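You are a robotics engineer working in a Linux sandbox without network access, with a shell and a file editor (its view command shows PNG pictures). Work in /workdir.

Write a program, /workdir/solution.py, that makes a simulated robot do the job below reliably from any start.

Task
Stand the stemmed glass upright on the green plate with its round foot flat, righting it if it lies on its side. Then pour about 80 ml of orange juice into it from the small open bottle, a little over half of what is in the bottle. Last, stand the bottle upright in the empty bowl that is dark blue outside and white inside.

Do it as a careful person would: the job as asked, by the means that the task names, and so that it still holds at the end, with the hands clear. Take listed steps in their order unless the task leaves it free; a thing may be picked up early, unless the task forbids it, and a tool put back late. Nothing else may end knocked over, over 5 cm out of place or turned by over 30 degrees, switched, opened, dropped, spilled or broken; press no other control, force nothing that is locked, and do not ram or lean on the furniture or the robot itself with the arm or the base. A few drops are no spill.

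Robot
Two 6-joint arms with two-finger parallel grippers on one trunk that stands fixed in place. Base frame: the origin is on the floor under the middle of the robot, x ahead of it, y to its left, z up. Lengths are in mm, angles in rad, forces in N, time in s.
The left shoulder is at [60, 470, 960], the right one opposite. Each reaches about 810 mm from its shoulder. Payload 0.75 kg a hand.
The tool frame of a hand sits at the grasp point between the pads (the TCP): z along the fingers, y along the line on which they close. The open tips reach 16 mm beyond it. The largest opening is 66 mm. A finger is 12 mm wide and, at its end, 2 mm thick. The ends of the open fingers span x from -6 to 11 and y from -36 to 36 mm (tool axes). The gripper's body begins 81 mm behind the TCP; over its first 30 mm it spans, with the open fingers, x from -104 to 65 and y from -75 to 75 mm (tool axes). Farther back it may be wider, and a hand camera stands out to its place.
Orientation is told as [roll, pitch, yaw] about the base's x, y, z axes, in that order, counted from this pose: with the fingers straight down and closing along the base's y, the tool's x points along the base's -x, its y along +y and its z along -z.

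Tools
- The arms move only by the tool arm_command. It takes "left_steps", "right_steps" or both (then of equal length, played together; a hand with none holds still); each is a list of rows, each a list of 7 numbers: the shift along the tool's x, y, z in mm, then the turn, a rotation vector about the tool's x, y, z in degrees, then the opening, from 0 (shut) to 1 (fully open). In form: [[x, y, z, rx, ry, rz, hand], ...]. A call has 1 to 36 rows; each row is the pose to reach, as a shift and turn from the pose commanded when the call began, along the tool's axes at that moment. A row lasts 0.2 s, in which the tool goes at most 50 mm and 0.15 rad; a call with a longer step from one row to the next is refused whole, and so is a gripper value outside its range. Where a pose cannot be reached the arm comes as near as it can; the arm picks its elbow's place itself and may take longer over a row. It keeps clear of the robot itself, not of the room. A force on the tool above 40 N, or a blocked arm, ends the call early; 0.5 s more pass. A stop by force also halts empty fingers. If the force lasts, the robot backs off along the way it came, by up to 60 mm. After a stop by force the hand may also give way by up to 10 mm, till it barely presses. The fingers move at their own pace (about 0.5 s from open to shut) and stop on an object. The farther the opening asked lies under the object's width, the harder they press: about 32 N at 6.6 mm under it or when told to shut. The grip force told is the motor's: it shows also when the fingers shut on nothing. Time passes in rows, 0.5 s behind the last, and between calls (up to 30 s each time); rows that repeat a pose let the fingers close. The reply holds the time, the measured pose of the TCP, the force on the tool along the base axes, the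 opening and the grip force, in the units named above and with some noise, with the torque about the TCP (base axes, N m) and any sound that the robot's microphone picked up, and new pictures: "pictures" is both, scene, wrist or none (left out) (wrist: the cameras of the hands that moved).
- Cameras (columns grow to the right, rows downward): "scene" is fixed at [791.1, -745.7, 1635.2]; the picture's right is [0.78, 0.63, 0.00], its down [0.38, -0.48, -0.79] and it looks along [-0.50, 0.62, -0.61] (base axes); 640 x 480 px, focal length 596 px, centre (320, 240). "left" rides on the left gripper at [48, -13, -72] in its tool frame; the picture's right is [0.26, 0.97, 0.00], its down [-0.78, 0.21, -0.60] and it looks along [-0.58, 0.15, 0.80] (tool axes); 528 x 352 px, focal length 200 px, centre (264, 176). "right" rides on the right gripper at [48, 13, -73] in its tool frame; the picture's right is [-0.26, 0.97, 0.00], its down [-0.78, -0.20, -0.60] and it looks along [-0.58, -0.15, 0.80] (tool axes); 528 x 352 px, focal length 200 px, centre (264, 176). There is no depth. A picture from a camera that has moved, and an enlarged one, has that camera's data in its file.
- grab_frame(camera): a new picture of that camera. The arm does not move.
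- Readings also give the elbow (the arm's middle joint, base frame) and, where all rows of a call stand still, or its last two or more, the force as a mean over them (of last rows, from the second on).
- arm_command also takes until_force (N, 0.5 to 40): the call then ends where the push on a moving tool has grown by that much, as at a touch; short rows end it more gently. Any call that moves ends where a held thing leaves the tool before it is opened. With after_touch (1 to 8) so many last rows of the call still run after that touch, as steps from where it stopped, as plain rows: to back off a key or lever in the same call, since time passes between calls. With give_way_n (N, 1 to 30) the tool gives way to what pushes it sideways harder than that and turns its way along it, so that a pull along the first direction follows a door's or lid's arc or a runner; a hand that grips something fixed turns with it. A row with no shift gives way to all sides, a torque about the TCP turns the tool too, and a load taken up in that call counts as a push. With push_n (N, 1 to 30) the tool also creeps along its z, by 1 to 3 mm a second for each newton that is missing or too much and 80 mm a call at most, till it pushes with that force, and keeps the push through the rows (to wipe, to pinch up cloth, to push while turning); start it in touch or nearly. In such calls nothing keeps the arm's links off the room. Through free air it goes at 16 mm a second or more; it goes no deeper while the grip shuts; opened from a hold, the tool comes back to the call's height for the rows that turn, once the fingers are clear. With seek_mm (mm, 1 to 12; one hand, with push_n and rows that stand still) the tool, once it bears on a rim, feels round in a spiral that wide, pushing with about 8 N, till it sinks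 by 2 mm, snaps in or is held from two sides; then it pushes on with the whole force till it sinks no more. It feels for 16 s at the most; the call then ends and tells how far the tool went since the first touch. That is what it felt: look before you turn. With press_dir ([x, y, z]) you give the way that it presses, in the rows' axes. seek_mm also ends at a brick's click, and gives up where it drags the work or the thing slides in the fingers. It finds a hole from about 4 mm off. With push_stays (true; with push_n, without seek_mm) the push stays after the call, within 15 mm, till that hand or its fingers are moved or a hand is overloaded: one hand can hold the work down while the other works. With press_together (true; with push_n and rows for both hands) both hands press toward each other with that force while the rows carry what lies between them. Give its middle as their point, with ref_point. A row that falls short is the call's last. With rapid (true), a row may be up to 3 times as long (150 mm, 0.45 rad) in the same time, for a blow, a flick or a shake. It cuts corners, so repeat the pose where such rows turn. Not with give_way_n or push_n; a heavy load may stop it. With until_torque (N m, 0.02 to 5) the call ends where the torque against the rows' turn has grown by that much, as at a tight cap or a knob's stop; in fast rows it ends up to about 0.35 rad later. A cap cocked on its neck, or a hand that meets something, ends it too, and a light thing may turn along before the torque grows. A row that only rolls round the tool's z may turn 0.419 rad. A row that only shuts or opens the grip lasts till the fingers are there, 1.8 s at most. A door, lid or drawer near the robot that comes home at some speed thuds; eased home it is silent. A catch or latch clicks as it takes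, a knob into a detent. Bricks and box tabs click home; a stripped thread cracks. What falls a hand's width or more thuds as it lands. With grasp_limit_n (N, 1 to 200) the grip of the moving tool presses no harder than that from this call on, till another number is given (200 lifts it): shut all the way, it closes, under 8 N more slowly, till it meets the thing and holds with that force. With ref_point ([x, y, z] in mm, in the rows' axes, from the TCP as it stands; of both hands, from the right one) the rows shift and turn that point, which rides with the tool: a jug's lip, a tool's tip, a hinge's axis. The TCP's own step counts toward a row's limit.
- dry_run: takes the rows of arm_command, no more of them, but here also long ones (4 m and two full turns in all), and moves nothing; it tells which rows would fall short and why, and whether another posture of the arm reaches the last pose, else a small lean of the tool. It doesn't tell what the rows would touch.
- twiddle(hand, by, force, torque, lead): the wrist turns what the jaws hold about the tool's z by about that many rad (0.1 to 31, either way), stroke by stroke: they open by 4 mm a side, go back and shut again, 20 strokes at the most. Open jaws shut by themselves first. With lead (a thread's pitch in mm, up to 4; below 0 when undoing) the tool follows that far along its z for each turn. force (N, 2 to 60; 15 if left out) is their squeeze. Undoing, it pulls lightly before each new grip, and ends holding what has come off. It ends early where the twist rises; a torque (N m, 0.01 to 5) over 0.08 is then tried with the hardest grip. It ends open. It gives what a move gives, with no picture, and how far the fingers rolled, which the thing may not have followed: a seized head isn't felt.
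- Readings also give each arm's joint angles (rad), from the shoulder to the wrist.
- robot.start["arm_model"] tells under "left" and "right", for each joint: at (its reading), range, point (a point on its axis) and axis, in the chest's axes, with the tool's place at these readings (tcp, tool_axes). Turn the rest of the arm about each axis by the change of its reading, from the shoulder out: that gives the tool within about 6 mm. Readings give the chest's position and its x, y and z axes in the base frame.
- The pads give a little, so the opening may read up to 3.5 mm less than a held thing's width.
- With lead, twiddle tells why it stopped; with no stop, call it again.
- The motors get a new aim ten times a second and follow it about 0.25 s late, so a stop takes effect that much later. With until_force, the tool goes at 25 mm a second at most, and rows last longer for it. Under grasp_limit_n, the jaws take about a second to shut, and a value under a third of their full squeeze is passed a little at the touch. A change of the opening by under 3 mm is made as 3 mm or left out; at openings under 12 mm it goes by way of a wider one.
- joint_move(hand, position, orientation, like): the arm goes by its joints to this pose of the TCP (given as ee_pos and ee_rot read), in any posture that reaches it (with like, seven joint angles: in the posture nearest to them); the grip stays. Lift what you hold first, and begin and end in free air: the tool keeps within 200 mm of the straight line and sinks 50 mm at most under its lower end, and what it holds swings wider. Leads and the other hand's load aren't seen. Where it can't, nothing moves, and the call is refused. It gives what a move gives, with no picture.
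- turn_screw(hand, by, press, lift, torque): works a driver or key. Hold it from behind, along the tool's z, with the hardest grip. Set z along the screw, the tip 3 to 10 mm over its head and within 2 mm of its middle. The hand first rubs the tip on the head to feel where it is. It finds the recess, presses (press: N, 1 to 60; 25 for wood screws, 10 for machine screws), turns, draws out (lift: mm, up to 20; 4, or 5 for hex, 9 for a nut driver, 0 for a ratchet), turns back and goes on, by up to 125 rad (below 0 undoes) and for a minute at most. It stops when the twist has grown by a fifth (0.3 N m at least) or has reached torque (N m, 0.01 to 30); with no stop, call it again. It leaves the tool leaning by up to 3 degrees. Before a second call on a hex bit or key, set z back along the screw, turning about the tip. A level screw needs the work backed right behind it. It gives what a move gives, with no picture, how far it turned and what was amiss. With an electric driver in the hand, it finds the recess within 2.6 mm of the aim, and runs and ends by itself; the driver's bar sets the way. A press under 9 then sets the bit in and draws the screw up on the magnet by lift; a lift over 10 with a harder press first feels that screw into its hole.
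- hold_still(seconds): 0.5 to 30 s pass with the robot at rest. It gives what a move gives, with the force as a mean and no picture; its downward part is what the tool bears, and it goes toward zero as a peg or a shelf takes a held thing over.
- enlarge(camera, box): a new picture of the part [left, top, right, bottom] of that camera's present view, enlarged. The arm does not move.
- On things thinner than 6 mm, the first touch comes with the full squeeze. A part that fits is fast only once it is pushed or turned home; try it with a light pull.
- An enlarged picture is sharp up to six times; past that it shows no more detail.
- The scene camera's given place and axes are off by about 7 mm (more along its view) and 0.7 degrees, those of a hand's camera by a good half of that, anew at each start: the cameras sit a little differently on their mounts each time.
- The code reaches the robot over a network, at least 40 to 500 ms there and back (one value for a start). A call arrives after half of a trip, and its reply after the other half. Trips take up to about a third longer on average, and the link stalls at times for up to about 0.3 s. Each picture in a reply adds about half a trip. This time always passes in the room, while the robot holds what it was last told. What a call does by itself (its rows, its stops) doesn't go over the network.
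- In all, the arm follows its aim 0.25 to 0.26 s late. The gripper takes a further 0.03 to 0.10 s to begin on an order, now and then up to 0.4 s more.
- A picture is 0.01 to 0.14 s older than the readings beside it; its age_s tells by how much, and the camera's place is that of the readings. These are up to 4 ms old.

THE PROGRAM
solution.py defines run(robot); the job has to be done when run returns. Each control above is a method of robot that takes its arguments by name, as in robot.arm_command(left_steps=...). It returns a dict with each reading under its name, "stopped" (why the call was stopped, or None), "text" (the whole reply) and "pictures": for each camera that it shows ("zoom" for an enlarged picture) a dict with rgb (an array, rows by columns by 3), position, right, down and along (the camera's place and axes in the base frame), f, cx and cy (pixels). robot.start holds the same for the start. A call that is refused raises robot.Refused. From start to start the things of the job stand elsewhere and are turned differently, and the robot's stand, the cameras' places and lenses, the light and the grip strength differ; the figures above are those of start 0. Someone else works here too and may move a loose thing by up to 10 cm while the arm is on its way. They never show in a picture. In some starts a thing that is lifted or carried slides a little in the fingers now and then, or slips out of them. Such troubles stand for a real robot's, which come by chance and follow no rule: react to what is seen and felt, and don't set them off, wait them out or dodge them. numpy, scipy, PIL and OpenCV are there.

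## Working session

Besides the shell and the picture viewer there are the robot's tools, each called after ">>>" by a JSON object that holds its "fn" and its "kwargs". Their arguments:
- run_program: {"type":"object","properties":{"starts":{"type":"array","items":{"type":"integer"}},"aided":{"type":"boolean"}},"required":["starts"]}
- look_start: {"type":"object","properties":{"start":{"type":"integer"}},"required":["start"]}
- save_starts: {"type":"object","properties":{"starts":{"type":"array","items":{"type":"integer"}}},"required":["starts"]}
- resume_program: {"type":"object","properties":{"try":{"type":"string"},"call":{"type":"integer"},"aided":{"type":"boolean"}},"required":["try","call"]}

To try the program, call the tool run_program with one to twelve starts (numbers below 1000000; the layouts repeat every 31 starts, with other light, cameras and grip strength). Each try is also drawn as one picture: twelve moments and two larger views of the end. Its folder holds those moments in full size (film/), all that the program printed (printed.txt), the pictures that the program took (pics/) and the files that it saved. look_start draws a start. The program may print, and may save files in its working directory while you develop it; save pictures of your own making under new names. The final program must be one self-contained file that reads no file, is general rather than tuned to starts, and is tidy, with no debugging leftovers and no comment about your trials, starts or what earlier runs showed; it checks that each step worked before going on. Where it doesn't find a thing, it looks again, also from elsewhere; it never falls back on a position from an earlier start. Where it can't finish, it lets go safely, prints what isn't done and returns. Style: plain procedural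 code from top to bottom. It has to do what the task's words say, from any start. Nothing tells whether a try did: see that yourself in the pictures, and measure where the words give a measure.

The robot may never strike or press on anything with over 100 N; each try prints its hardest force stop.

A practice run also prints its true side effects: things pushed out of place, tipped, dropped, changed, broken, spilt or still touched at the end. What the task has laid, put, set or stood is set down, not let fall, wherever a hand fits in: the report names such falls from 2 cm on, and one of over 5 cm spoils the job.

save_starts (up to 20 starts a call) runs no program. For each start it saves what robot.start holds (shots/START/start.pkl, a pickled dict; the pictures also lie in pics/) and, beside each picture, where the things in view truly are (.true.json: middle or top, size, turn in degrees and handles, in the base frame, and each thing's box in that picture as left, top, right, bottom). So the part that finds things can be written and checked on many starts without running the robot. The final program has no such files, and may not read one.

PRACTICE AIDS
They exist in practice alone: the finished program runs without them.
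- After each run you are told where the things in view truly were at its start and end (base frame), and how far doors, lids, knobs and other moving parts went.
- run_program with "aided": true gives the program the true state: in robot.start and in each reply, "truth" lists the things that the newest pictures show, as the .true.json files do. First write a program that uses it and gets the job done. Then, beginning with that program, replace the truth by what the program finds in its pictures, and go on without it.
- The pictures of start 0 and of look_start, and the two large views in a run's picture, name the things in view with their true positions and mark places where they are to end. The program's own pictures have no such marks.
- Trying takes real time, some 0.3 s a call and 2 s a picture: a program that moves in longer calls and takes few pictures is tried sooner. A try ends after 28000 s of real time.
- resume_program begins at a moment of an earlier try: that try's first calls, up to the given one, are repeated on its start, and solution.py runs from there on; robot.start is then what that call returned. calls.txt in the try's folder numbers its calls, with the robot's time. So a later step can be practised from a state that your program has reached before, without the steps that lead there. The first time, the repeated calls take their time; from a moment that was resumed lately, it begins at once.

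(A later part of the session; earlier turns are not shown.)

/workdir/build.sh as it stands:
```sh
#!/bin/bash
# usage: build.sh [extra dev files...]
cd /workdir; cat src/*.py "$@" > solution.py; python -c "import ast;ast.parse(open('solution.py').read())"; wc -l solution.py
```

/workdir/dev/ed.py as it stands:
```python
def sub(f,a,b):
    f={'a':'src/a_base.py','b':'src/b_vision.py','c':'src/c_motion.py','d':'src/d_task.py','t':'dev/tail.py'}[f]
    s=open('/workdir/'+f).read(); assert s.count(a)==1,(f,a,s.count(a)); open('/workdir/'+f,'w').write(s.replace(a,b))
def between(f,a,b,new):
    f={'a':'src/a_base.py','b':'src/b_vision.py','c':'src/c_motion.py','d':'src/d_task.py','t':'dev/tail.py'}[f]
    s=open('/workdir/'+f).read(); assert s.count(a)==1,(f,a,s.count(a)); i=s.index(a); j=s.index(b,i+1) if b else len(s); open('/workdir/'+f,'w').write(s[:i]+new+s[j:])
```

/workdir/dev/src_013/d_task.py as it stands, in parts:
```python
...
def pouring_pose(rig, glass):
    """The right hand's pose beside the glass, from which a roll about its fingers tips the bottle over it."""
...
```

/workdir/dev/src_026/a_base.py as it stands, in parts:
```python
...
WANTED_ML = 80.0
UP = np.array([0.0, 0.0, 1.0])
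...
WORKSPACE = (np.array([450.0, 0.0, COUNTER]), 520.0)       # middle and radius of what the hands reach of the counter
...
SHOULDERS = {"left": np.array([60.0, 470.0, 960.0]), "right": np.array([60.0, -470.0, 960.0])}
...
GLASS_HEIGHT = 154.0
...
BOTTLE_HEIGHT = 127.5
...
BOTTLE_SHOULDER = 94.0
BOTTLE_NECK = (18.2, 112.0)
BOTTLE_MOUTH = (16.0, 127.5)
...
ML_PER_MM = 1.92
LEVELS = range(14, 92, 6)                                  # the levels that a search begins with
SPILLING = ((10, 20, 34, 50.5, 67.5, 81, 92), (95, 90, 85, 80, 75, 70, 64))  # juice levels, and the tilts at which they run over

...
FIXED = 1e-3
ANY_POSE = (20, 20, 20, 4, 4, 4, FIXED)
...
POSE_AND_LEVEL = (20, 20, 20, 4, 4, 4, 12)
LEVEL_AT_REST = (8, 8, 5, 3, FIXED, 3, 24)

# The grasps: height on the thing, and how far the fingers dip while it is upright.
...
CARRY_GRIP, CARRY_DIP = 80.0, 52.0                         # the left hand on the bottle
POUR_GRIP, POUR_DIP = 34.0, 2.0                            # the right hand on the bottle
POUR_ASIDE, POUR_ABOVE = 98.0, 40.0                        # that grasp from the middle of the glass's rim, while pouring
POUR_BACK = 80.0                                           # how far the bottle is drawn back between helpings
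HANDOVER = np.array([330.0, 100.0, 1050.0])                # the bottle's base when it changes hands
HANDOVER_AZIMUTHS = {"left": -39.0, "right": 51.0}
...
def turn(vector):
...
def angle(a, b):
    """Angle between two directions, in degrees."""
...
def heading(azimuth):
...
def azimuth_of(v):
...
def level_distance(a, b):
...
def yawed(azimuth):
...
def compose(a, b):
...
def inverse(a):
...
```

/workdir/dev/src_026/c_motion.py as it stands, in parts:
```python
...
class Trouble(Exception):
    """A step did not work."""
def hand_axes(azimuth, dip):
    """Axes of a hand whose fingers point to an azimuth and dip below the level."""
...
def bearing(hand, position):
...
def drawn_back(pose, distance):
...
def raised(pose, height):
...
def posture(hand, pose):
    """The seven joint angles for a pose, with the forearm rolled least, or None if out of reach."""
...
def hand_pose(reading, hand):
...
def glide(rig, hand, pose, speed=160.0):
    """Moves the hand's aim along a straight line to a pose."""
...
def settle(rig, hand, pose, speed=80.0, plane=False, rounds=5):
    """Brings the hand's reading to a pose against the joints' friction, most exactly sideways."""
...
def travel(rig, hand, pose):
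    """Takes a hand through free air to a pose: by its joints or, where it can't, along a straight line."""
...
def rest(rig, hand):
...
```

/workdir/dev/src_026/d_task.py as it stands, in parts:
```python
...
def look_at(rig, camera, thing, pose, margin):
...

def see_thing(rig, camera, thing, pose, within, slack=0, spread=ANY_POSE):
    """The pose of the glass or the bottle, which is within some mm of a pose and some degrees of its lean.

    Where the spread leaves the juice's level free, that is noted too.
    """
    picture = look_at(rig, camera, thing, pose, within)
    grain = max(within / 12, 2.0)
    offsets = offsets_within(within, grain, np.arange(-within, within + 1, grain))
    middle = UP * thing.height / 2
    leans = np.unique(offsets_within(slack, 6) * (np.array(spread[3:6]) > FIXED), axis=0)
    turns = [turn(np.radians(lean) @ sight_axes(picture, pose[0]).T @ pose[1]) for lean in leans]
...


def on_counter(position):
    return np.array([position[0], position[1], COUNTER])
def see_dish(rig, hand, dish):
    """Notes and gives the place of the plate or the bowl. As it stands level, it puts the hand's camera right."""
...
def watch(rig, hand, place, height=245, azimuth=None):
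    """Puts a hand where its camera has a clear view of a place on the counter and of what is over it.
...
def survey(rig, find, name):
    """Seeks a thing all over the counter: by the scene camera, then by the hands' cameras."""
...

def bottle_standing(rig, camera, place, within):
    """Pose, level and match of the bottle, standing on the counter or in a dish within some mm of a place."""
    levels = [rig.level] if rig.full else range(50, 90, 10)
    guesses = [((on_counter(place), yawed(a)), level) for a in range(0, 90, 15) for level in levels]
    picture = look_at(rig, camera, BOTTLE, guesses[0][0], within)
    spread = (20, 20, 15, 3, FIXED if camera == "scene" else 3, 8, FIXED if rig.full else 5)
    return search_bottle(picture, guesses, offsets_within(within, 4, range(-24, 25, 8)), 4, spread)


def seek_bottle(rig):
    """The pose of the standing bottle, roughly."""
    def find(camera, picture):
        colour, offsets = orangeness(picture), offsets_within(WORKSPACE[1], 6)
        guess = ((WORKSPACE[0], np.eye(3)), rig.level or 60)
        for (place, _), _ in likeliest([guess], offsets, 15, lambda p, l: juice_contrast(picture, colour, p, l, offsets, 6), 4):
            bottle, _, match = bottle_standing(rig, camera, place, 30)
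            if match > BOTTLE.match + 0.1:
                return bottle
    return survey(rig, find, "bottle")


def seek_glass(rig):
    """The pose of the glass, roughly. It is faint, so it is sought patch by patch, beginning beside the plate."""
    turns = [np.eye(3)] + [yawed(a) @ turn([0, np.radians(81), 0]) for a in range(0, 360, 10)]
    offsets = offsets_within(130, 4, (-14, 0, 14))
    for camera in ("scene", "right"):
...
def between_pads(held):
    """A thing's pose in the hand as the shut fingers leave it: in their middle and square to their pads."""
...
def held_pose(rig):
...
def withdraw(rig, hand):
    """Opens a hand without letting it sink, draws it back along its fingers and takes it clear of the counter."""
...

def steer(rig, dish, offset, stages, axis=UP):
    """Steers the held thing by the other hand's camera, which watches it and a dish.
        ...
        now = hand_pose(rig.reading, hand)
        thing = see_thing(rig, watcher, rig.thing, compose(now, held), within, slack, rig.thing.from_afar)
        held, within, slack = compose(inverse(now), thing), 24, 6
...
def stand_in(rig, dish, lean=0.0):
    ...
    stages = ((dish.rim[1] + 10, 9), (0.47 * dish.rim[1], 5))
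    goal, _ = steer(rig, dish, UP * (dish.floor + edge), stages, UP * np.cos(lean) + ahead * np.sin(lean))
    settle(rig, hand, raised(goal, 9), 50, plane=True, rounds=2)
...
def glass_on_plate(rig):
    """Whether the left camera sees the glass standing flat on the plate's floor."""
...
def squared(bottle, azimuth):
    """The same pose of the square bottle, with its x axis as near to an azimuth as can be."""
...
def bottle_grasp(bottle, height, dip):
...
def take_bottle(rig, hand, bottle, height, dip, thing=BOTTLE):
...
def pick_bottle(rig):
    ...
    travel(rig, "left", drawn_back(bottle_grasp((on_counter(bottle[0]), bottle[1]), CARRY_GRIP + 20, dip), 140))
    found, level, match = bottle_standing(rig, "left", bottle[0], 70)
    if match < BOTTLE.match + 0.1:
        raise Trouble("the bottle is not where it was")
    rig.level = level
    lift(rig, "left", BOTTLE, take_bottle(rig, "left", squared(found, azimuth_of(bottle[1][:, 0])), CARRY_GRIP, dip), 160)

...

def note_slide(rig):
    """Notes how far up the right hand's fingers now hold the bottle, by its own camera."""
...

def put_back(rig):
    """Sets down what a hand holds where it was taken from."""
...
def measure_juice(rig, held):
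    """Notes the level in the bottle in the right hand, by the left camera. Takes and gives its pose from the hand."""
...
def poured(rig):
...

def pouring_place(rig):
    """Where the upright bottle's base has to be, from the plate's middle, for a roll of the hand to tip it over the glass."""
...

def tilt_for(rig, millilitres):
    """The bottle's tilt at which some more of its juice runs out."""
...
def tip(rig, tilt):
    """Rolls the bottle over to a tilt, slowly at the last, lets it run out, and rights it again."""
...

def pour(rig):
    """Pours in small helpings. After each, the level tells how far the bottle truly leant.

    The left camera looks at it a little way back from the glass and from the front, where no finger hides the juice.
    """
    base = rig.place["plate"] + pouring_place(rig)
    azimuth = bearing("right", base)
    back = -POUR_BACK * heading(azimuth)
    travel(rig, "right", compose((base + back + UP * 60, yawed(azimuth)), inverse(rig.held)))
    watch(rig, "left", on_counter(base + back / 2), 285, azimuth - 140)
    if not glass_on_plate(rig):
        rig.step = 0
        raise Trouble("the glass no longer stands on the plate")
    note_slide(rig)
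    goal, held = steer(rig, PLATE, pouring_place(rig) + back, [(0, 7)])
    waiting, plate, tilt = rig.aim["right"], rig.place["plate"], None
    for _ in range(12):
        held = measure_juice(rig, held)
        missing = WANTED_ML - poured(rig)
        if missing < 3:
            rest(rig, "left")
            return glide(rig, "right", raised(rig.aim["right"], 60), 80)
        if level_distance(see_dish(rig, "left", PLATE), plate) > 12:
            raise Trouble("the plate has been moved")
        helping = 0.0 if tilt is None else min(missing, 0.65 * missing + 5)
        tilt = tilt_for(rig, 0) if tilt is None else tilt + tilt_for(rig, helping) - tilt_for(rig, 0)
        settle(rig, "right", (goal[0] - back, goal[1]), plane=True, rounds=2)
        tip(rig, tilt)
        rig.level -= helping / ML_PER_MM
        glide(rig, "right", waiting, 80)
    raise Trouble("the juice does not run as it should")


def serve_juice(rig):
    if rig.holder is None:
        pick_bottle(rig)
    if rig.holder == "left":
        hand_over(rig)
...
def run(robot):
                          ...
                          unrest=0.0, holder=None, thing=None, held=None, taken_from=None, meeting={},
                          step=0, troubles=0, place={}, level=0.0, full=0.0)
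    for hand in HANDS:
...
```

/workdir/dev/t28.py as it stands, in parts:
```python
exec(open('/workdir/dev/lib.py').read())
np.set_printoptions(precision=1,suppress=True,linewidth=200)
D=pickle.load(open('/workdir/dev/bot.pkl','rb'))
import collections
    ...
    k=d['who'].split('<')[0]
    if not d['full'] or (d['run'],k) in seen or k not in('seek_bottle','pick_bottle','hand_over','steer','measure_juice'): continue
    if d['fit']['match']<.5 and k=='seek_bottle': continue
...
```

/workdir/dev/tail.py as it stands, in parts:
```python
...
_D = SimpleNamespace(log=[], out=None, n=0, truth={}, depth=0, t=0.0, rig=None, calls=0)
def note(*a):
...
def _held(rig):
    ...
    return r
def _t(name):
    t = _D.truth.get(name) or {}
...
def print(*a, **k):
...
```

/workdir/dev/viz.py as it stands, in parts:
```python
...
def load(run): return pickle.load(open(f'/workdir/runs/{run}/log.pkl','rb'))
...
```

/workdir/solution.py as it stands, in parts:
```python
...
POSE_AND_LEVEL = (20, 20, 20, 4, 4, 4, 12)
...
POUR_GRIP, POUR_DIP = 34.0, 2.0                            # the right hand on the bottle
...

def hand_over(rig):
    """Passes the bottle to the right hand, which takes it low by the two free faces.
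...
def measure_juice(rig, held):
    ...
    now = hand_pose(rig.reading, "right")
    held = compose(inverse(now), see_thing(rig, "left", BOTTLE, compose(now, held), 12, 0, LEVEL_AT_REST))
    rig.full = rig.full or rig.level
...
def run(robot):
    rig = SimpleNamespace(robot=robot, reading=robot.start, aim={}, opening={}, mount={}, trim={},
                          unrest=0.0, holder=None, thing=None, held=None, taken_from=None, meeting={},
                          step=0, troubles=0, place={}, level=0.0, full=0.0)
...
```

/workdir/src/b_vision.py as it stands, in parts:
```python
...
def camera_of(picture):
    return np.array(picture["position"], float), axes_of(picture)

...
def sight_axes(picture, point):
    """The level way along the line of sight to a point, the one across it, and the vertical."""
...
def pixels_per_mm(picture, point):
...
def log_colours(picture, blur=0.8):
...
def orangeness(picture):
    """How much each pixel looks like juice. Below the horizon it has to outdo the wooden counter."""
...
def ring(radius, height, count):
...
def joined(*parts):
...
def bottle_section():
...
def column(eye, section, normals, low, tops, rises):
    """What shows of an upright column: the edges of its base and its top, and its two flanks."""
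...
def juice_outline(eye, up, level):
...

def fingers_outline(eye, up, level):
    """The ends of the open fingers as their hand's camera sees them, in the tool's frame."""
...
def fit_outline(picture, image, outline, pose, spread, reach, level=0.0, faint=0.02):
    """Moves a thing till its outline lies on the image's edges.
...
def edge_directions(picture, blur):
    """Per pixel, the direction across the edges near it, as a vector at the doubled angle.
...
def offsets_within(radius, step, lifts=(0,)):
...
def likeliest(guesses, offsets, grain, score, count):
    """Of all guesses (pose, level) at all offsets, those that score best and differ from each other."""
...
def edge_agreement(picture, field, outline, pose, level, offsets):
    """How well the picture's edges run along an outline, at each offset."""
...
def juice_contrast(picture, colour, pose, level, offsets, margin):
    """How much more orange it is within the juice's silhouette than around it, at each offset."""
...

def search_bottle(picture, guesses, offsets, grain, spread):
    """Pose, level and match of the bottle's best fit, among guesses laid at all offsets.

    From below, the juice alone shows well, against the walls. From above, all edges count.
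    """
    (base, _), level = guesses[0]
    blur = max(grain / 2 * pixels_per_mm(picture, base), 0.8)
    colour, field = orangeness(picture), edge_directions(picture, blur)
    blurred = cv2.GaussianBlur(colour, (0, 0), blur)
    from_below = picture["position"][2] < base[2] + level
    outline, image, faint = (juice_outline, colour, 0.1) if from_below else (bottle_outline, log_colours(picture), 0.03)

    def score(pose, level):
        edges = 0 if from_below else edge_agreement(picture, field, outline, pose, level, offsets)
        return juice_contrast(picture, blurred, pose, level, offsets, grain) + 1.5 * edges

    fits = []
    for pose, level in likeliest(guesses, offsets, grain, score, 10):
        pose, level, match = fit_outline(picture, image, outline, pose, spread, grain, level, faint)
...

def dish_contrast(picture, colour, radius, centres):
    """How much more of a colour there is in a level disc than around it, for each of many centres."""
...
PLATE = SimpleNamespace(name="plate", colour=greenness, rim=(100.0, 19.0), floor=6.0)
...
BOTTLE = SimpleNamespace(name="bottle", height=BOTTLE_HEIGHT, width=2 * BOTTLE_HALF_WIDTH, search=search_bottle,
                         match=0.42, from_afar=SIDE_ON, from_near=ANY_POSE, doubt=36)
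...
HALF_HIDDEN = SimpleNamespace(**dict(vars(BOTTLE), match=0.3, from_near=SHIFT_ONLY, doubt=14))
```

View /workdir/dev/v.png

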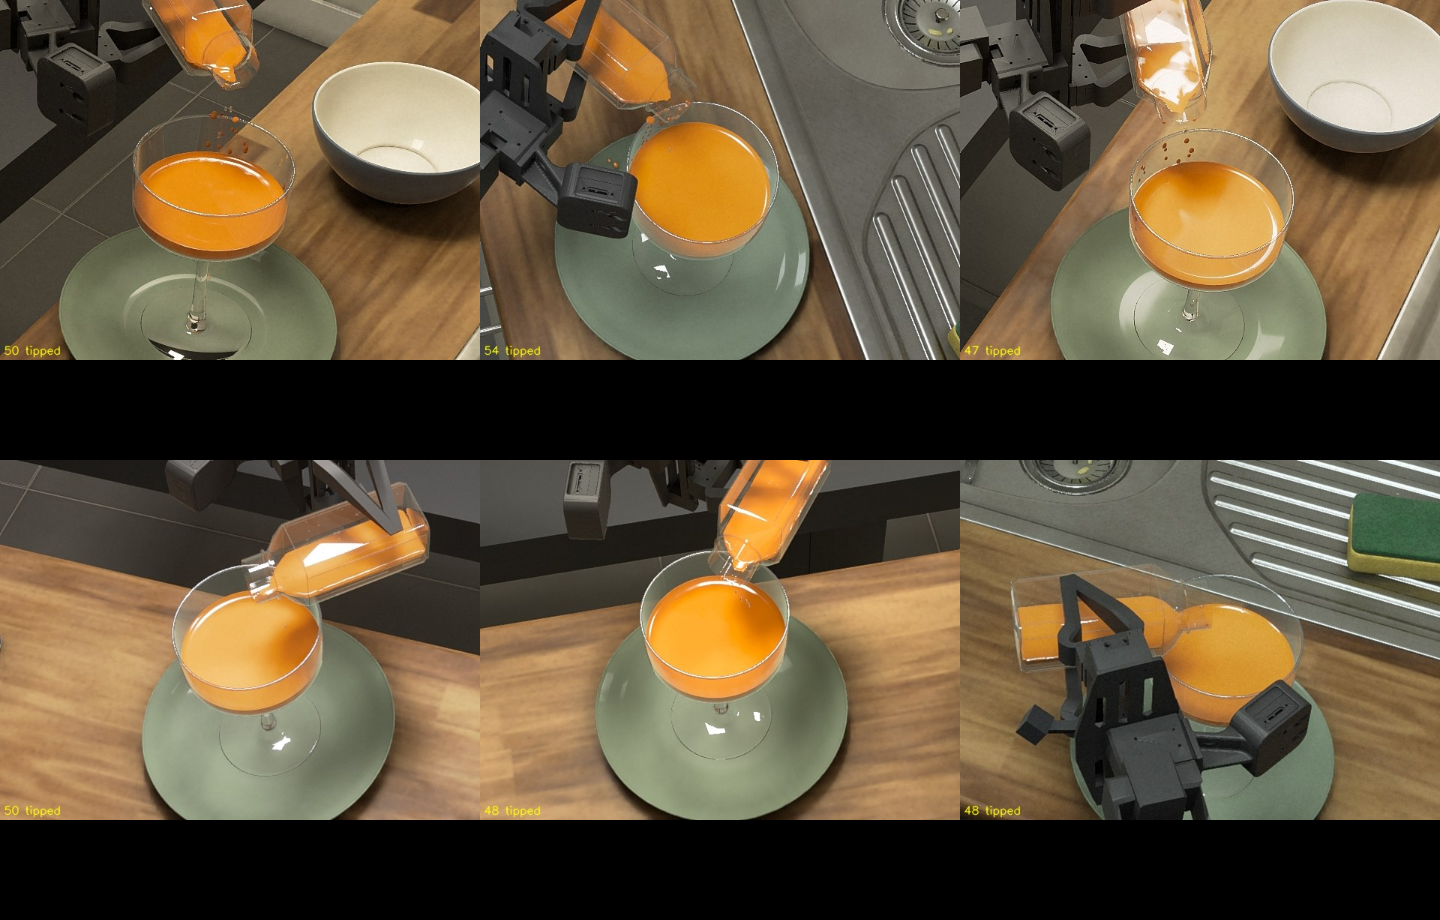

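```bash
cd /workdir && cat > dev/t29.py <<'EOF'
exec(open('/workdir/dev/lib.py').read())
np.set_printoptions(precision=1,suppress=True,linewidth=200)
D=pickle.load(open('/workdir/dev/bot.pkl','rb'))
def bottle_outline(eye, up, level):
    wall, normals = bottle_section()
    body = column(eye, wall, normals, 1.0, np.full(len(wall), BOTTLE_SHOULDER), 0.0), juice_outline(eye, up, level)
    return joined(*body, *([ring(*BOTTLE_NECK, 30), ring(*BOTTLE_MOUTH, 30)] if eye[2] > 60 else []))
def search2(picture, guesses, offsets, grain, spread):
    blur = max(grain / 2 * pixels_per_mm(picture, guesses[0][0][0]), 0.8)
    colour, field,image = orangeness(picture), edge_directions(picture, blur),log_colours(picture)
    blurred = cv2.GaussianBlur(colour, (0, 0), blur)
    def score(pose, level):
        return juice_contrast(picture, blurred, pose, level, offsets, grain) + 1.5 * edge_agreement(picture, field, bottle_outline, pose, level, offsets)
    fits = []
    for pose, level in likeliest(guesses, offsets, grain, score, 10):
        pose, level, match = fit_outline(picture, image, bottle_outline, pose, spread, grain, level, .03)
        fits.append((pose, level, match + juice_contrast(picture, colour, pose, level, np.zeros((1, 3)), 3)[0] / 2))
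    return max(fits, key=lambda fit: fit[2])
import collections
rows=collections.defaultdict(list)
for d in D:
    if 'hand_over' in d['who'] or (d['who'].startswith('take') and d['pic']['position'][2]<d['fit']['pose'][0][2]+70): rows[d['run']].append(d)
for r,ds in rows.items():
    out=[]
    for fn in (search_bottle,search2):
        fs=[]
        for i,d in enumerate(ds[:3]):
            g,o,gr,sp=d['args']; l0=g[0][1]; poses=[p for p,l in g if l==l0]
            fs.append(fn(d['pic'],[(p,l) for p in poses for l in ((58,65,72,79,86) if i==0 else (70.5,))],o,gr,sp[:6]+((5,) if i==0 else (FIXED,))))
        c=[f[0][0]+f[0][1][:,2]*34 for f in fs]
        out.append('lev %.0f m %s d %s %s ang %.1f %.1f'%(fs[0][1],np.array([round(f[2]*100) for f in fs]),(c[0]-c[2]).round(),(c[1]-c[2]).round(),angle(fs[0][0][1][:,2],fs[2][0][1][:,2]),angle(fs[1][0][1][:,2],fs[2][0][1][:,2])))
    print(r[1:].ljust(11),' | '.join(out))
EOF
time python dev/t29.py
```

```text
21_start1   lev 71 m [109 104 104] d [5. 2. 1.] [3. 1. 0.] ang 4.4 0.6 | lev 69 m [104  90  92] d [4. 2. 1.] [3. 2. 0.] ang 2.2 2.9
21_start2   lev 72 m [112  85  83] d [10.  3. -5.] [14.  3.  8.] ang 3.9 1.6 | lev 67 m [114  84  83] d [ 4. -2. -6.] [ 4. -3. -1.] ang 8.8 3.6
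21_start4   lev 69 m [143  87  82] d [-1.  5. -5.] [ 2.  3. -3.] ang 11.3 8.2 | lev 69 m [125  90  88] d [1. 6. 1.] [3. 6. 3.] ang 7.3 3.8
22_start11  lev 71 m [110 117  96] d [-4.  2.  4.] [-0.  4.  6.] ang 5.6 2.0 | lev 74 m [132  92  90] d [1. 7. 2.] [-3.  0. -2.] ang 4.3 1.0
22_start2   lev 73 m [139 100  94] d [  2.   0. -10.] [ 3. -0. -3.] ang 4.6 17.0 | lev 72 m [115  93  89] d [  1.  -1. -10.] [-0. -2. -8.] ang 3.4 7.7
22_start25  lev 75 m [115  79  86] d [ 13.  -0. -11.] [ -9. -10.  -4.] ang 13.4 3.8 | lev 72 m [111  87  88] d [12. -1. -8.] [-9. -5. -3.] ang 13.0 2.2
22_start4   lev 68 m [135  84 102] d [ 0. 10.  6.] [ 2.  7. 10.] ang 7.8 6.8 | lev 69 m [114  86  92] d [ 2. 10. 10.] [-2.  2. 11.] ang 17.1 15.6
23_start13  lev 67 m [97 81 90] d [-2. -3.  6.] [-3.  4. -1.] ang 8.6 8.9 | lev 63 m [90 85 90] d [-11. -18.   2.] [-3.  4.  2.] ang 4.3 7.3
23_start2   lev 74 m [146  89  87] d [ 9.  3. -5.] [13.  4.  9.] ang 8.2 1.9 | lev 72 m [115  86  90] d [  6.   1. -12.] [ 9.  2. -1.] ang 3.8 6.4
23_start25  lev 72 m [114  95  85] d [11.  2. -3.] [ 5. -0. -2.] ang 1.5 4.6 | lev 76 m [119  91  84] d [  3.  -3. -16.] [ 0. -5. -7.] ang 6.9 3.3
23_start3   lev 72 m [112  85  91] d [ 2. -1. -3.] [4. 4. 4.] ang 0.6 2.4 | lev 73 m [113  93  87] d [ 2. -0. -6.] [3. 2. 0.] ang 0.6 2.3
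26_start0   lev 75 m [99 98 95] d [-1.  5.  6.] [3. 3. 6.] ang 17.3 4.0 | lev 73 m [103  96  96] d [-0.  8. -1.] [2. 3. 1.] ang 2.4 1.4
26_start10  lev 74 m [112  92  76] d [ 15.   3. -12.] [ 7. -3. -1.] ang 4.8 6.7 | lev 72 m [103  94  82] d [  4.  -4. -16.] [ 7. -1. -4.] ang 0.8 7.6
26_start12  lev 69 m [107  81  79] d [4. 3. 6.] [ 2.  4. 13.] ang 4.2 7.4 | lev 80 m [111 104 109] d [17. 17.  4.] [ 8. 11. 11.] ang 7.5 6.1
26_start14  lev 69 m [124  99  98] d [6. 6. 4.] [3. 3. 1.] ang 7.6 3.1 | lev 68 m [128 101  90] d [6. 6. 4.] [8. 8. 5.] ang 8.6 3.1
26_start16  lev 69 m [99 91 94] d [-4.  4. -0.] [-2.  1. -3.] ang 6.9 10.4 | lev 69 m [92 94 97] d [-1.  8.  1.] [-2.  2. -1.] ang 6.4 0.4
26_start17  lev 73 m [149 111  96] d [ 5.  4. -1.] [ 1.  1. -3.] ang 6.8 7.7 | lev 69 m [106 105 102] d [ 0. -2.  1.] [0. 0. 0.] ang 1.9 1.6
26_start18  lev 63 m [127  85  77] d [ 1.  4. -0.] [ 0.  1. -1.] ang 2.4 2.1 | lev 66 m [114  88  86] d [4. 5. 2.] [3. 4. 4.] ang 4.2 2.3
26_start6   lev 74 m [92 95 85] d [-0.  6.  3.] [-1.  1.  4.] ang 3.7 1.1 | lev 69 m [134  89 102] d [-1.  4.  7.] [-5. -4.  4.] ang 4.3 8.3
26_start7   lev 57 m [91 92 83] d [-3.  7.  2.] [-1.  3. -1.] ang 3.3 5.9 | lev 57 m [93 85 88] d [-0.  9.  2.] [-2.  2. -2.] ang 2.4 1.3
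26_start8   lev 71 m [105  81  83] d [-1.  5. -3.] [-0. -0. -3.] ang 1.1 1.3 | lev 67 m [101  84  87] d [-2.  5. -2.] [-0.  2. -3.] ang 1.2 5.1
26_start9   lev 68 m [116  79  90] d [2. 3. 4.] [2. 1. 1.] ang 6.8 2.1 | lev 69 m [116  94  88] d [4. 6. 6.] [7. 9. 7.] ang 5.6 6.4
real	1m29.979s
user	2m13.454s
sys	0m3.716s
```

```bash
cd /workdir && python - <<'EOF'
exec(open('/workdir/dev/ed.py').read())
# ---- vision
between('b','def bottle_outline(','def fingers_outline','''def bottle_outline(eye, up, level):
    """The bottle, about upright, with its juice. From low down its body hides its neck."""
    wall, normals = bottle_section()
    neck = [ring(*BOTTLE_NECK, 30), ring(*BOTTLE_MOUTH, 30)] if eye[2] > BOTTLE_HEIGHT / 2 else []
    return joined(column(eye, wall, normals, 1.0, np.full(len(wall), BOTTLE_SHOULDER), 0.0), juice_outline(eye, up, level), *neck)


''')
between('b','def search_bottle(','def dish_contrast','''def search_bottle(picture, guesses, offsets, grain, spread):
    """Pose, level and match of the bottle's best fit, among guesses laid at all offsets."""
    blur = max(grain / 2 * pixels_per_mm(picture, guesses[0][0][0]), 0.8)
    image, colour, field = log_colours(picture), orangeness(picture), edge_directions(picture, blur)
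    blurred = cv2.GaussianBlur(colour, (0, 0), blur)

    def score(pose, level):
        edges = edge_agreement(picture, field, bottle_outline, pose, level, offsets)
        return juice_contrast(picture, blurred, pose, level, offsets, grain) + 1.5 * edges

    fits = []
    for pose, level in likeliest(guesses, offsets, grain, score, 10):
        pose, level, match = fit_outline(picture, image, bottle_outline, pose, spread, grain, level, 0.03)
        fits.append((pose, level, match + juice_contrast(picture, colour, pose, level, np.zeros((1, 3)), 3)[0] / 2))
    return max(fits, key=lambda fit: fit[2])


''')
# ---- constants
sub('a','''LEVELS = range(14, 92, 6)                                  # the levels that a search begins with
''','''USUAL_LEVEL = 72.0                                         # of a bottle that holds somewhat under twice the wanted amount
''')
sub('a','''LEVEL_AT_REST = (8, 8, 5, 3, FIXED, 3, 24)
''','''SIDE_ON_AND_LEVEL = (20, 20, 20, 4, FIXED, 4, 12)
LEVEL_AT_REST = (8, 8, 5, 3, FIXED, 3, 24)
BETWEEN_PADS = (8, 1, 8, 1, 6, 1, 12)
''')
sub('a','''POUR_ASIDE, POUR_ABOVE = 98.0, 40.0                        # that grasp from the middle of the glass's rim, while pouring
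''','''POUR_SHORT, POUR_ABOVE = 2.0, 40.0                         # the tipped bottle's mouth, from the middle of the glass's rim
''')
# ---- looking
between('d','def see_thing(','def on_counter','''def likely_levels(rig, spread):
    """The juice levels that a search begins with."""
    if spread[6] == FIXED:
        return [rig.level]
    levels = (rig.level if rig.full else USUAL_LEVEL) + np.arange(-spread[6], spread[6] + 1, 6)
    return levels[(levels > 10) & (levels < BOTTLE_SHOULDER)]


def note_level(rig, level):
    """Notes the juice level that a view has shown. Till the pouring begins, all views have a vote."""
    rig.levels_seen.append(level)
    rig.level = level if rig.full else np.median(rig.levels_seen)


def see_thing(rig, camera, thing, pose, within, slack=0, spread=ANY_POSE):
    """The pose of the glass or the bottle, which is within some mm of a pose and some degrees of its lean.

    Where the spread leaves the juice's level free, that is noted too.
    """
    picture = look_at(rig, camera, thing, pose, within)
    grain = max(within / 12, 2.0)
    offsets = offsets_within(within, grain, np.arange(-within, within + 1, grain))
    middle = UP * thing.height / 2
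    leans = np.unique(offsets_within(slack, 6) * (np.array(spread[3:6]) > FIXED), axis=0)
    turns = [turn(np.radians(lean) @ sight_axes(picture, pose[0]).T @ pose[1]) for lean in leans]
    guesses = [(compose(pose, (middle - axes @ middle, axes)), level) for axes in turns for level in likely_levels(rig, spread)]
    pose, level, match = thing.search(picture, guesses, offsets, grain, spread)
    if match < thing.match:
        raise Trouble(f"the {thing.name} is not where it was")
    if spread[6] > FIXED:
        note_level(rig, level)
    return pose


''')
between('d','def bottle_standing(','def seek_glass','''def bottle_standing(rig, camera, place, within):
    """The pose of the bottle if it stands on the counter or in a dish within some mm of a place, else None."""
    spread = (20, 20, 15, 3, FIXED if camera == "scene" else 3, 8, FIXED if rig.full else 12)
    guesses = [((on_counter(place), yawed(a)), level) for a in range(0, 90, 15) for level in likely_levels(rig, spread)]
    picture = look_at(rig, camera, BOTTLE, guesses[0][0], within)
    bottle, level, match = search_bottle(picture, guesses, offsets_within(within, 4, range(-24, 25, 8)), 4, spread)
    if match < BOTTLE.match + 0.1:
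        return None
    note_level(rig, level)
    return bottle


def seek_bottle(rig):
    """The pose of the standing bottle, roughly."""
    def find(camera, picture):
        colour, offsets = orangeness(picture), offsets_within(WORKSPACE[1], 6)
        guess = ((WORKSPACE[0], np.eye(3)), rig.level)
        for (place, _), _ in likeliest([guess], offsets, 15, lambda p, l: juice_contrast(picture, colour, p, l, offsets, 6), 4):
            bottle = bottle_standing(rig, camera, place, 30)
            if bottle is not None:
                return bottle
    return survey(rig, find, "bottle")


''')
sub('d','''    found, level, match = bottle_standing(rig, "left", bottle[0], 70)
    if match < BOTTLE.match + 0.1:
        raise Trouble("the bottle is not where it was")
    rig.level = level
''','''    found = bottle_standing(rig, "left", bottle[0], 70)
    if found is None:
        raise Trouble("the bottle is not where it was")
''')
sub('d','def steer(rig, dish, offset, stages, axis=UP):','def steer(rig, dish, offset, axis, stages, spread):')
sub('d','within, slack, rig.thing.from_afar)','within, slack, spread)')
sub('d','''    goal, _ = steer(rig, dish, UP * (dish.floor + edge), stages, UP * np.cos(lean) + ahead * np.sin(lean))''',
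'''    axis = UP * np.cos(lean) + ahead * np.sin(lean)
    goal, _ = steer(rig, dish, UP * (dish.floor + edge), axis, stages, rig.thing.from_afar)''')
between('d','def note_slide(','def put_back','''def mouth_of(bottle):
    return bottle[0] + bottle[1][:, 2] * BOTTLE_HEIGHT


def has_slid(rig):
    """Whether the right hand's camera shows that the bottle has slid or pivoted between the pads. If so, that is noted."""
    picture = look_at(rig, "right", BOTTLE, held_pose(rig), 20)
    hand = hand_pose(rig.reading, "right")
    pivoted = [compose((hand[0], hand[1] @ turn([0, np.radians(a), 0])), rig.held) for a in range(-18, 19, 6)]
    guesses = [(pose, level) for pose in pivoted for level in likely_levels(rig, BETWEEN_PADS)]
    bottle, _, match = search_bottle(picture, guesses, offsets_within(18, 2)[:, [0, 2, 1]] @ hand[1].T, 2, BETWEEN_PADS)
    held = between_pads(compose(inverse(hand), bottle))
    if match < 0.7 or np.linalg.norm(mouth_of(held) - mouth_of(rig.held)) < 6:
        return False
    rig.held = held
    return True


def hand_back(rig, dip):
    """Passes the bottle back to the left hand, where the two arms have met before."""
    travel(rig, "right", raised(compose(rig.meeting["right"], inverse(rig.held)), 25))
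    for _ in range(3):
        settle(rig, "right", compose(rig.meeting["right"], inverse(rig.held)))
        if not has_slid(rig):
            break
    bottle = compose(rig.meeting["left"], compose(inverse(rig.meeting["right"]), held_pose(rig)))
    bottle = squared(bottle, HANDOVER_AZIMUTHS["left"])
    travel(rig, "left", drawn_back(bottle_grasp(bottle, CARRY_GRIP, dip), 130))
    rig.held = take_bottle(rig, "left", bottle, CARRY_GRIP, dip, HALF_HIDDEN)
    rig.holder = "left"
    withdraw(rig, "right")


''')
between('d','def pouring_place(','def tilt_for','''def pouring_pose(rig):
    """The bottle's pose, from the plate's middle, from which a roll of the level hand tips it over the glass."""
    plate, mouth = rig.place["plate"], mouth_of(rig.held)
    aside = POUR_SHORT - mouth[0]
    azimuth = bearing("right", plate) + np.degrees(np.arcsin(aside / level_distance(plate, SHOULDERS["right"])))
    position = yawed(azimuth) @ [min(-mouth[2], 24), aside, PLATE.floor + GLASS_HEIGHT + POUR_ABOVE]
    return compose((position, hand_axes(azimuth, POUR_DIP)), rig.held)


''')
between('d','def pour(rig)','def serve_juice','''def pour(rig):
    """Pours in small helpings. After each, the level tells how far the bottle truly leant.

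    The left camera looks at it a little way back from the glass and from the front, where no finger hides the juice.
    """
    offset, axes = pouring_pose(rig)
    azimuth = azimuth_of(axes[:, 0])
    back = -POUR_BACK * heading(azimuth)
    base = rig.place["plate"] + offset
    travel(rig, "right", compose((base + back + UP * 60, axes), inverse(rig.held)))
    watch(rig, "left", on_counter(base + back / 2), 285, azimuth - 140)
    if not glass_on_plate(rig):
        rig.step = 0
        raise Trouble("the glass no longer stands on the plate")
    goal, tilt = None, None
    for _ in range(12):
        if has_slid(rig) or goal is None:
            offset, axes = pouring_pose(rig)
            goal, held = steer(rig, PLATE, offset + back, axes[:, 2], [(0, 7)], SIDE_ON_AND_LEVEL)
            waiting, plate = rig.aim["right"], rig.place["plate"]
        held = measure_juice(rig, held)
        missing = WANTED_ML - poured(rig)
        if missing < 3:
            rest(rig, "left")
            return glide(rig, "right", raised(rig.aim["right"], 60), 80)
        if level_distance(see_dish(rig, "left", PLATE), plate) > 12:
            raise Trouble("the plate has been moved")
        helping = 0.0 if tilt is None else min(missing, 0.65 * missing + 5)
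        tilt = tilt_for(rig, 0) if tilt is None else tilt + tilt_for(rig, helping) - tilt_for(rig, 0)
        settle(rig, "right", (goal[0] - back, goal[1]), plane=True, rounds=2)
        tip(rig, tilt)
        rig.level -= helping / ML_PER_MM
        glide(rig, "right", waiting, 80)
    raise Trouble("the juice does not run as it should")


''')
sub('d','step=0, troubles=0, place={}, level=0.0, full=0.0)','step=0, troubles=0, place={}, level=USUAL_LEVEL, levels_seen=[], full=0.0)')
EOF
grep -n "(20, 20, 20, 5, 5, 5, 1)\|, 1, 1)\|0.1, 0.1, 0.1, 1" src/*.py
cat > dev/t30.py <<'EOF'
exec(open('/workdir/dev/lib.py').read())
np.set_printoptions(precision=2,suppress=True,linewidth=200)
for dip in range(-14,40,6):
    b=(HANDOVER,yawed(51)); print(dip,posture('right',bottle_grasp(b,34,dip)))
D=pickle.load(open('/workdir/dev/bot.pkl','rb'))
for d in D:
    if d['who'].startswith('measure') and not d['full'] and d['run']>'023':
        g,o,gr,sp=d['args']; t0=time.time(); out=[]
        for off in (-8,8):
            p=g[0][0]; p=(p[0]+[15,-20,10],p[1])
            lv=d['fit']['level']+off+np.arange(-12,13,6)
            f=search_bottle(d['pic'],[(p,l) for l in lv],offsets_within(60,5,np.arange(-60,61,5)),5,SIDE_ON_AND_LEVEL)
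            out.append('%.1f m %.2f d %s'%(f[1],f[2],(f[0][0]-d['fit']['pose'][0]).round()))
        print(d['run'][1:],d['v'],'%.1f m %.2f'%(d['fit']['level'],d['fit']['match']),'|',' | '.join(out))
EOF
time python dev/t30.py
```

```text
src/b_vision.py:222:    spread = (4, 4, 4, 0.1, 0.1, 0.1, 1)
src/b_vision.py:360:            pose, _, match = fit_outline(picture, image, outline, start, (25, 25, 20, slack, slack, 1, 1), reach, faint=0.05)
src/d_task.py:133:            glass, _, match = search_glass(look(rig, camera, middle, 190), guesses, offsets, 4, (20, 20, 20, 5, 5, 5, 1))
-14 [ 1.23  0.48  0.    1.66  0.44 -0.88 -0.37]
-8 [ 1.23  0.44  0.    1.66  0.52 -0.74 -0.45]
-2 [ 1.24  0.4   0.    1.64  0.64 -0.61 -0.56]
4 [ 1.24  0.37  0.    1.61  0.83 -0.48 -0.74]
10 [ 1.23  0.35  0.    1.56  1.14 -0.37 -1.05]
16 [ 1.23  0.35  0.    1.5  -1.52  0.33  1.62]
22 [ 1.23  0.35  0.    1.43 -1.03  0.36  1.12]
28 [ 1.22  0.37  0.    1.34 -0.68  0.47  0.78]
34 [ 1.21  0.4   0.    1.23 -0.47  0.61  0.58]
23_start13 43 69.7 m 0.78 | 69.7 m 0.78 d [ 0. -2. -0.] | 69.7 m 0.78 d [ 0. -2. -0.]
23_start13 46 45.8 m 0.75 | 45.5 m 0.74 d [-0. -2. -0.] | 45.5 m 0.74 d [-0. -2. -0.]
23_start13 49 31.1 m 0.70 | 31.1 m 0.70 d [0. 1. 0.] | 31.2 m 0.69 d [0. 1. 0.]
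23_start13 52 26.9 m 0.71 | 27.0 m 0.71 d [-0. -0. -0.] | 27.0 m 0.71 d [-0. -0. -0.]
23_start2 41 69.9 m 0.67 | 70.0 m 0.67 d [ 0. -0. -0.] | 70.0 m 0.67 d [ 0. -0. -0.]
23_start2 44 56.9 m 0.70 | 56.8 m 0.70 d [0. 0. 0.] | 56.8 m 0.70 d [0. 0. 0.]
23_start2 47 36.9 m 0.71 | 37.0 m 0.71 d [ 0. -0. -0.] | 36.9 m 0.71 d [ 0. -0. -0.]
23_start2 50 28.2 m 0.66 | 28.1 m 0.65 d [-0. -1. -0.] | 28.2 m 0.65 d [-0. -0. -0.]
23_start25 41 70.5 m 0.79 | 70.5 m 0.79 d [ 0. -0.  0.] | 70.5 m 0.79 d [ 0. -0.  0.]
23_start25 44 51.4 m 0.78 | 51.4 m 0.79 d [ 0. -0.  0.] | 51.4 m 0.79 d [ 0. -0.  0.]
23_start25 47 36.0 m 0.79 | 36.0 m 0.79 d [-0. -0. -0.] | 36.0 m 0.79 d [-0. -0. -0.]
23_start25 50 27.0 m 0.74 | 26.9 m 0.74 d [ 0. -0. -0.] | 26.9 m 0.74 d [ 0. -0.  0.]
23_start3 47 70.5 m 0.82 | 70.5 m 0.82 d [0. 0. 0.] | 70.5 m 0.82 d [0. 0. 0.]
23_start3 50 42.8 m 0.83 | 42.8 m 0.83 d [-0. -0. -0.] | 42.8 m 0.83 d [-0. -1. -0.]
23_start3 53 32.6 m 0.77 | 32.6 m 0.77 d [0. 0. 0.] | 32.6 m 0.77 d [0. 0. 0.]
23_start3 56 28.7 m 0.78 | 28.7 m 0.78 d [-0. -0. -0.] | 28.7 m 0.78 d [-0. -0. -0.]
26_start0 42 69.2 m 0.81 | 69.3 m 0.81 d [ 0. -0. -0.] | 69.3 m 0.81 d [ 0. -0. -0.]
26_start0 45 41.2 m 0.80 | 41.2 m 0.80 d [0. 0. 0.] | 41.2 m 0.80 d [0. 0. 0.]
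26_start0 48 32.8 m 0.79 | 32.8 m 0.79 d [-0. -0. -0.] | 32.8 m 0.79 d [0. 0. 0.]
26_start0 51 26.8 m 0.79 | 26.8 m 0.79 d [0. 0. 0.] | 26.8 m 0.79 d [0. 0. 0.]
26_start10 43 70.2 m 0.75 | 70.1 m 0.75 d [ 0. -0. -0.] | 70.1 m 0.75 d [-0. -0. -0.]
26_start10 46 64.3 m 0.73 | 64.2 m 0.73 d [-0. -0. -0.] | 64.2 m 0.73 d [-0. -0. -0.]
26_start10 49 45.6 m 0.76 | 45.6 m 0.76 d [0. 0. 0.] | 45.6 m 0.76 d [0. 0. 0.]
26_start10 52 31.4 m 0.75 | 31.4 m 0.77 d [ 0. -0. -0.] | 31.4 m 0.77 d [ 0. -0. -0.]
26_start10 55 27.8 m 0.75 | 27.8 m 0.75 d [ 0.  0. -0.] | 27.8 m 0.75 d [ 0.  0. -0.]
26_start12 40 70.9 m 0.78 | 70.9 m 0.78 d [ 0. -0. -0.] | 70.9 m 0.78 d [ 0. -0. -0.]
26_start12 43 44.4 m 0.82 | 44.4 m 0.82 d [ 0. -0. -0.] | 44.4 m 0.82 d [ 0. -0. -0.]
26_start12 46 31.8 m 0.71 | 31.9 m 0.72 d [0. 1. 0.] | 31.9 m 0.72 d [ 0.  1. -0.]
26_start12 49 28.8 m 0.75 | 28.7 m 0.75 d [-0. -0. -0.] | 28.7 m 0.75 d [-0. -0. -0.]
26_start14 47 70.5 m 0.71 | 70.5 m 0.70 d [-0. -0. -0.] | 70.5 m 0.71 d [-0. -0. -0.]
26_start14 50 49.3 m 0.73 | 49.3 m 0.73 d [-0. -0. -0.] | 49.3 m 0.73 d [-0. -0. -0.]
26_start14 53 37.0 m 0.72 | 37.0 m 0.72 d [-0. -0. -0.] | 37.0 m 0.72 d [-0. -0. -0.]
26_start14 56 27.6 m 0.68 | 27.6 m 0.68 d [-0. -0. -0.] | 27.6 m 0.68 d [-0. -0. -0.]
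26_start16 42 64.0 m 0.73 | 63.9 m 0.73 d [0. 0. 0.] | 63.9 m 0.73 d [0. 0. 0.]
26_start16 45 42.5 m 0.66 | 42.5 m 0.66 d [ 0.  0. -0.] | 42.5 m 0.66 d [ 0.  0. -0.]
26_start16 48 30.9 m 0.61 | 30.9 m 0.61 d [-0. -0.  0.] | 30.9 m 0.61 d [-0. -0.  0.]
26_start17 42 70.7 m 0.72 | 70.7 m 0.73 d [ 0. -0. -0.] | 70.7 m 0.73 d [ 0. -0. -0.]
26_start17 45 55.6 m 0.72 | 55.6 m 0.72 d [0. 0. 0.] | 55.6 m 0.72 d [0. 0. 0.]
26_start17 48 34.0 m 0.73 | 34.0 m 0.73 d [ 0. -0. -0.] | 34.0 m 0.73 d [ 0. -0. -0.]
26_start17 51 28.0 m 0.73 | 28.0 m 0.73 d [ 0. -0. -0.] | 28.0 m 0.73 d [-0. -0. -0.]
26_start18 40 71.0 m 0.77 | 71.0 m 0.77 d [-0. -0. -0.] | 71.0 m 0.77 d [-0. -0. -0.]
26_start18 43 44.1 m 0.79 | 44.1 m 0.79 d [0. 0. 0.] | 44.1 m 0.79 d [0. 0. 0.]
26_start18 46 30.9 m 0.72 | 30.9 m 0.72 d [-0. -0. -0.] | 30.9 m 0.72 d [-0. -0. -0.]
26_start18 49 28.3 m 0.77 | 28.3 m 0.77 d [-0.  0.  0.] | 28.3 m 0.77 d [-0.  0.  0.]
26_start6 42 70.7 m 0.77 | 70.7 m 0.77 d [0. 0. 0.] | 70.7 m 0.77 d [-0. -0. -0.]
26_start6 45 49.7 m 0.77 | 49.7 m 0.77 d [0. 0. 0.] | 49.7 m 0.77 d [0. 0. 0.]
26_start6 48 36.6 m 0.80 | 36.6 m 0.80 d [-0. -0. -0.] | 36.6 m 0.80 d [-0. -0. -0.]
26_start6 51 26.4 m 0.74 | 26.4 m 0.74 d [0. 0. 0.] | 26.5 m 0.74 d [0. 0. 0.]
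26_start7 44 81.3 m 0.50 | 71.2 m 0.67 d [ 6. 37. 19.] | 71.4 m 0.67 d [ 6. 37. 19.]
26_start7 47 61.7 m 0.51 | 56.1 m 0.68 d [ 4. 24. 12.] | 56.1 m 0.68 d [ 4. 24. 12.]
26_start7 50 42.1 m 0.60 | 36.6 m 0.60 d [  3. -89. -41.] | 40.3 m 0.69 d [ 2. 10.  5.]
26_start7 53 36.8 m 0.56 | 37.0 m 0.63 d [ 2. -1. -1.] | 36.9 m 0.63 d [ 2. -0. -0.]
26_start8 40 70.5 m 0.77 | 70.4 m 0.77 d [0. 0. 0.] | 70.4 m 0.77 d [0. 0. 0.]
26_start8 43 45.3 m 0.83 | 44.4 m 0.83 d [-0.  4.  2.] | 45.3 m 0.83 d [-0. -0. -0.]
26_start8 46 33.3 m 0.81 | 33.2 m 0.81 d [-0.  0.  0.] | 33.3 m 0.81 d [-0.  0.  0.]
26_start8 49 28.0 m 0.78 | 27.9 m 0.78 d [-0.  0.  0.] | 28.0 m 0.78 d [0. 0. 0.]
26_start9 40 70.0 m 0.67 | 70.0 m 0.68 d [ 0. -0.  0.] | 70.0 m 0.68 d [0. 0. 0.]
26_start9 43 52.7 m 0.67 | 52.8 m 0.68 d [ 0. -0. -0.] | 52.8 m 0.68 d [ 0.  0. -0.]
26_start9 46 37.4 m 0.68 | 36.3 m 0.70 d [0. 9. 4.] | 36.3 m 0.70 d [1. 8. 4.]
26_start9 49 25.3 m 0.69 | 25.3 m 0.68 d [0. 0. 0.] | 25.3 m 0.68 d [0. 0. 0.]
real	1m49.686s
user	2m41.501s
sys	0m5.492s
```

```bash
cd /workdir && cat > dev/t30.py <<'EOF'
exec(open('/workdir/dev/lib.py').read())
np.set_printoptions(precision=2,suppress=True,linewidth=200)
hand=bottle_grasp((HANDOVER,yawed(51)),34,2)
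for piv in range(-14,40,8):
    axes=hand_axes(0,piv).T; b=squared(compose(hand,(-axes[:,2]*34,axes)),-39)
    print(piv,[posture('left',drawn_back(bottle_grasp(b,80,d),k)) for d,k in ((52,0),(52,130),(34,0),(34,130))])
EOF
python dev/t30.py | sed 's/array//g'
```

```text
-14 [([ 0.87, -0.11,  0.  ,  1.63,  0.12,  0.92,  0.25]), ([ 0.82, -0.31,  0.  ,  1.49,  0.14,  1.26,  0.24]), ([ 0.94, -0.23,  0.  ,  1.91, -0.14,  0.47,  0.5 ]), ([ 0.99, -0.58,  0.  ,  1.95, -0.15,  0.79,  0.51])]
-6 [([ 0.95, -0.09,  0.  ,  1.59, -0.07,  0.97,  0.34]), ([ 0.98, -0.27,  0.  ,  1.42, -0.08,  1.32,  0.34]), ([ 1.01, -0.21,  0.  ,  1.87, -0.39,  0.55,  0.64]), ([ 1.15, -0.54,  0.  ,  1.9 , -0.41,  0.88,  0.65])]
2 [([ 1.03, -0.06,  0.  ,  1.55, -0.25,  1.03,  0.41]), ([ 1.14, -0.22,  0.  ,  1.36, -0.28,  1.39,  0.42]), ([ 1.08, -0.19,  0.  ,  1.84, -0.58,  0.63,  0.72]), ([ 1.29, -0.49,  0.  ,  1.85, -0.6 ,  0.99,  0.73])]
10 [([ 1.11, -0.02,  0.  ,  1.51, -0.41,  1.1 ,  0.46]), ([ 1.27, -0.15,  0.  ,  1.31, -0.45,  1.47,  0.47]), ([ 1.15, -0.16,  0.  ,  1.81, -0.73,  0.72,  0.76]), ([ 1.4 , -0.42,  0.  ,  1.81, -0.75,  1.09,  0.77])]
18 [([ 1.18,  0.02,  0.  ,  1.49, -0.55,  1.18,  0.5 ]), ([ 1.38, -0.08,  0.  ,  1.26, -0.6 ,  1.55,  0.49]), ([ 1.21, -0.12,  0.  ,  1.79, -0.86,  0.81,  0.78]), ([ 1.5 , -0.36,  0.  ,  1.78, -0.87,  1.19,  0.78])]
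26 [([ 1.24,  0.06,  0.  ,  1.46, -0.68,  1.25,  0.51]), ([ 1.47, -0.  ,  0.  ,  1.22, -0.73,  1.63,  0.49]), ([ 1.26, -0.09,  0.  ,  1.78, -0.97,  0.89,  0.78]), ([ 1.58, -0.29,  0.  ,  1.76, -0.97,  1.28,  0.77])]
34 [([ 1.29,  0.11,  0.  ,  1.45, -0.8 ,  1.32,  0.52]), ([ 1.54,  0.07,  0.  ,  1.2 , -0.84,  1.69,  0.48]), ([ 1.31, -0.05,  0.  ,  1.77, -1.07,  0.97,  0.76]), ([ 1.64, -0.22,  0.  ,  1.74, -1.05,  1.35,  0.75])]
```

```bash
cd /workdir && python - <<'EOF'
exec(open('/workdir/dev/ed.py').read())
between('d','def hand_over(','def put_back','''def mouth_of(bottle):
    return bottle[0] + bottle[1][:, 2] * BOTTLE_HEIGHT


def note_slide(rig):
    """Notes, by the right hand's camera, how the bottle has slid or pivoted between its pads. Gives whether it has."""
    picture = look_at(rig, "right", BOTTLE, held_pose(rig), 20)
    hand = hand_pose(rig.reading, "right")
    pivoted = [compose((hand[0], hand[1] @ turn([0, np.radians(a), 0])), rig.held) for a in range(-18, 19, 6)]
    guesses = [(pose, level) for pose in pivoted for level in likely_levels(rig, BETWEEN_PADS)]
    bottle, _, match = search_bottle(picture, guesses, offsets_within(18, 2)[:, [0, 2, 1]] @ hand[1].T, 2, BETWEEN_PADS)
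    held = between_pads(compose(inverse(hand), bottle))
    if match < 0.7 or np.linalg.norm(mouth_of(held) - mouth_of(rig.held)) < 6:
        return False
    rig.held = held
    return True


def hand_over(rig):
    """Passes the bottle to the right hand, which takes it low by the two free faces.

    Notes that hand's pose, the bottle's as the left arm reads it, and the bottle's in the right hand.
    """
    travel(rig, "left", compose((HANDOVER, yawed(HANDOVER_AZIMUTHS["left"])), inverse(rig.held)))
    bottle = squared(held_pose(rig), HANDOVER_AZIMUTHS["right"])
    travel(rig, "right", drawn_back(bottle_grasp(bottle, POUR_GRIP, POUR_DIP), 130))
    bottle = see_thing(rig, "right", BOTTLE, bottle, 72, 6, POSE_AND_LEVEL)
    held = take_bottle(rig, "right", bottle, POUR_GRIP, POUR_DIP)
    bottle = squared(held_pose(rig), HANDOVER_AZIMUTHS["right"])
    rig.meeting = SimpleNamespace(hand=hand_pose(rig.reading, "right"), bottle=bottle, held=held)
    rig.holder, rig.held = "right", held
    withdraw(rig, "left")
    if note_slide(rig):
        rig.meeting.held = rig.held


def hand_back(rig, dip):
    """Passes the bottle back to the left hand, where the two arms have met before."""
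    travel(rig, "right", raised(rig.meeting.hand, 25))
    settle(rig, "right", rig.meeting.hand)
    note_slide(rig)
    shifted = compose(inverse(compose(rig.meeting.hand, rig.meeting.held)), held_pose(rig))
    bottle = squared(compose(rig.meeting.bottle, shifted), HANDOVER_AZIMUTHS["left"])
    travel(rig, "left", drawn_back(bottle_grasp(bottle, CARRY_GRIP, dip), 130))
    rig.held = take_bottle(rig, "left", bottle, CARRY_GRIP, dip, HALF_HIDDEN)
    rig.holder = "left"
    withdraw(rig, "right")


''')
sub('d','if has_slid(rig) or goal','if note_slide(rig) or goal')
sub('d','meeting={},','meeting=None,')
sub('d','compose(now, held), 12, 0, LEVEL_AT_REST','compose(now, held), 24, 0, LEVEL_AT_REST')
sub('t','def _t(name):','''_note_slide = note_slide
def note_slide(rig):
    b = _held(rig); r = _note_slide(rig); p = compose(inverse(hand_pose(rig.reading, 'right')), _D.log[-1][2]['pose'])
    note('   SLIDE', r, b, '-> seen', -p[0] @ p[1], 'dip %.1f' % (angle(p[1][:, 2], UP) - 90))
    return r
def _t(name):''')
EOF
./build.sh dev/tail.py && python -m pyflakes solution.py | head
```

```text
1381 solution.py
python3.13: No module named pyflakes
```

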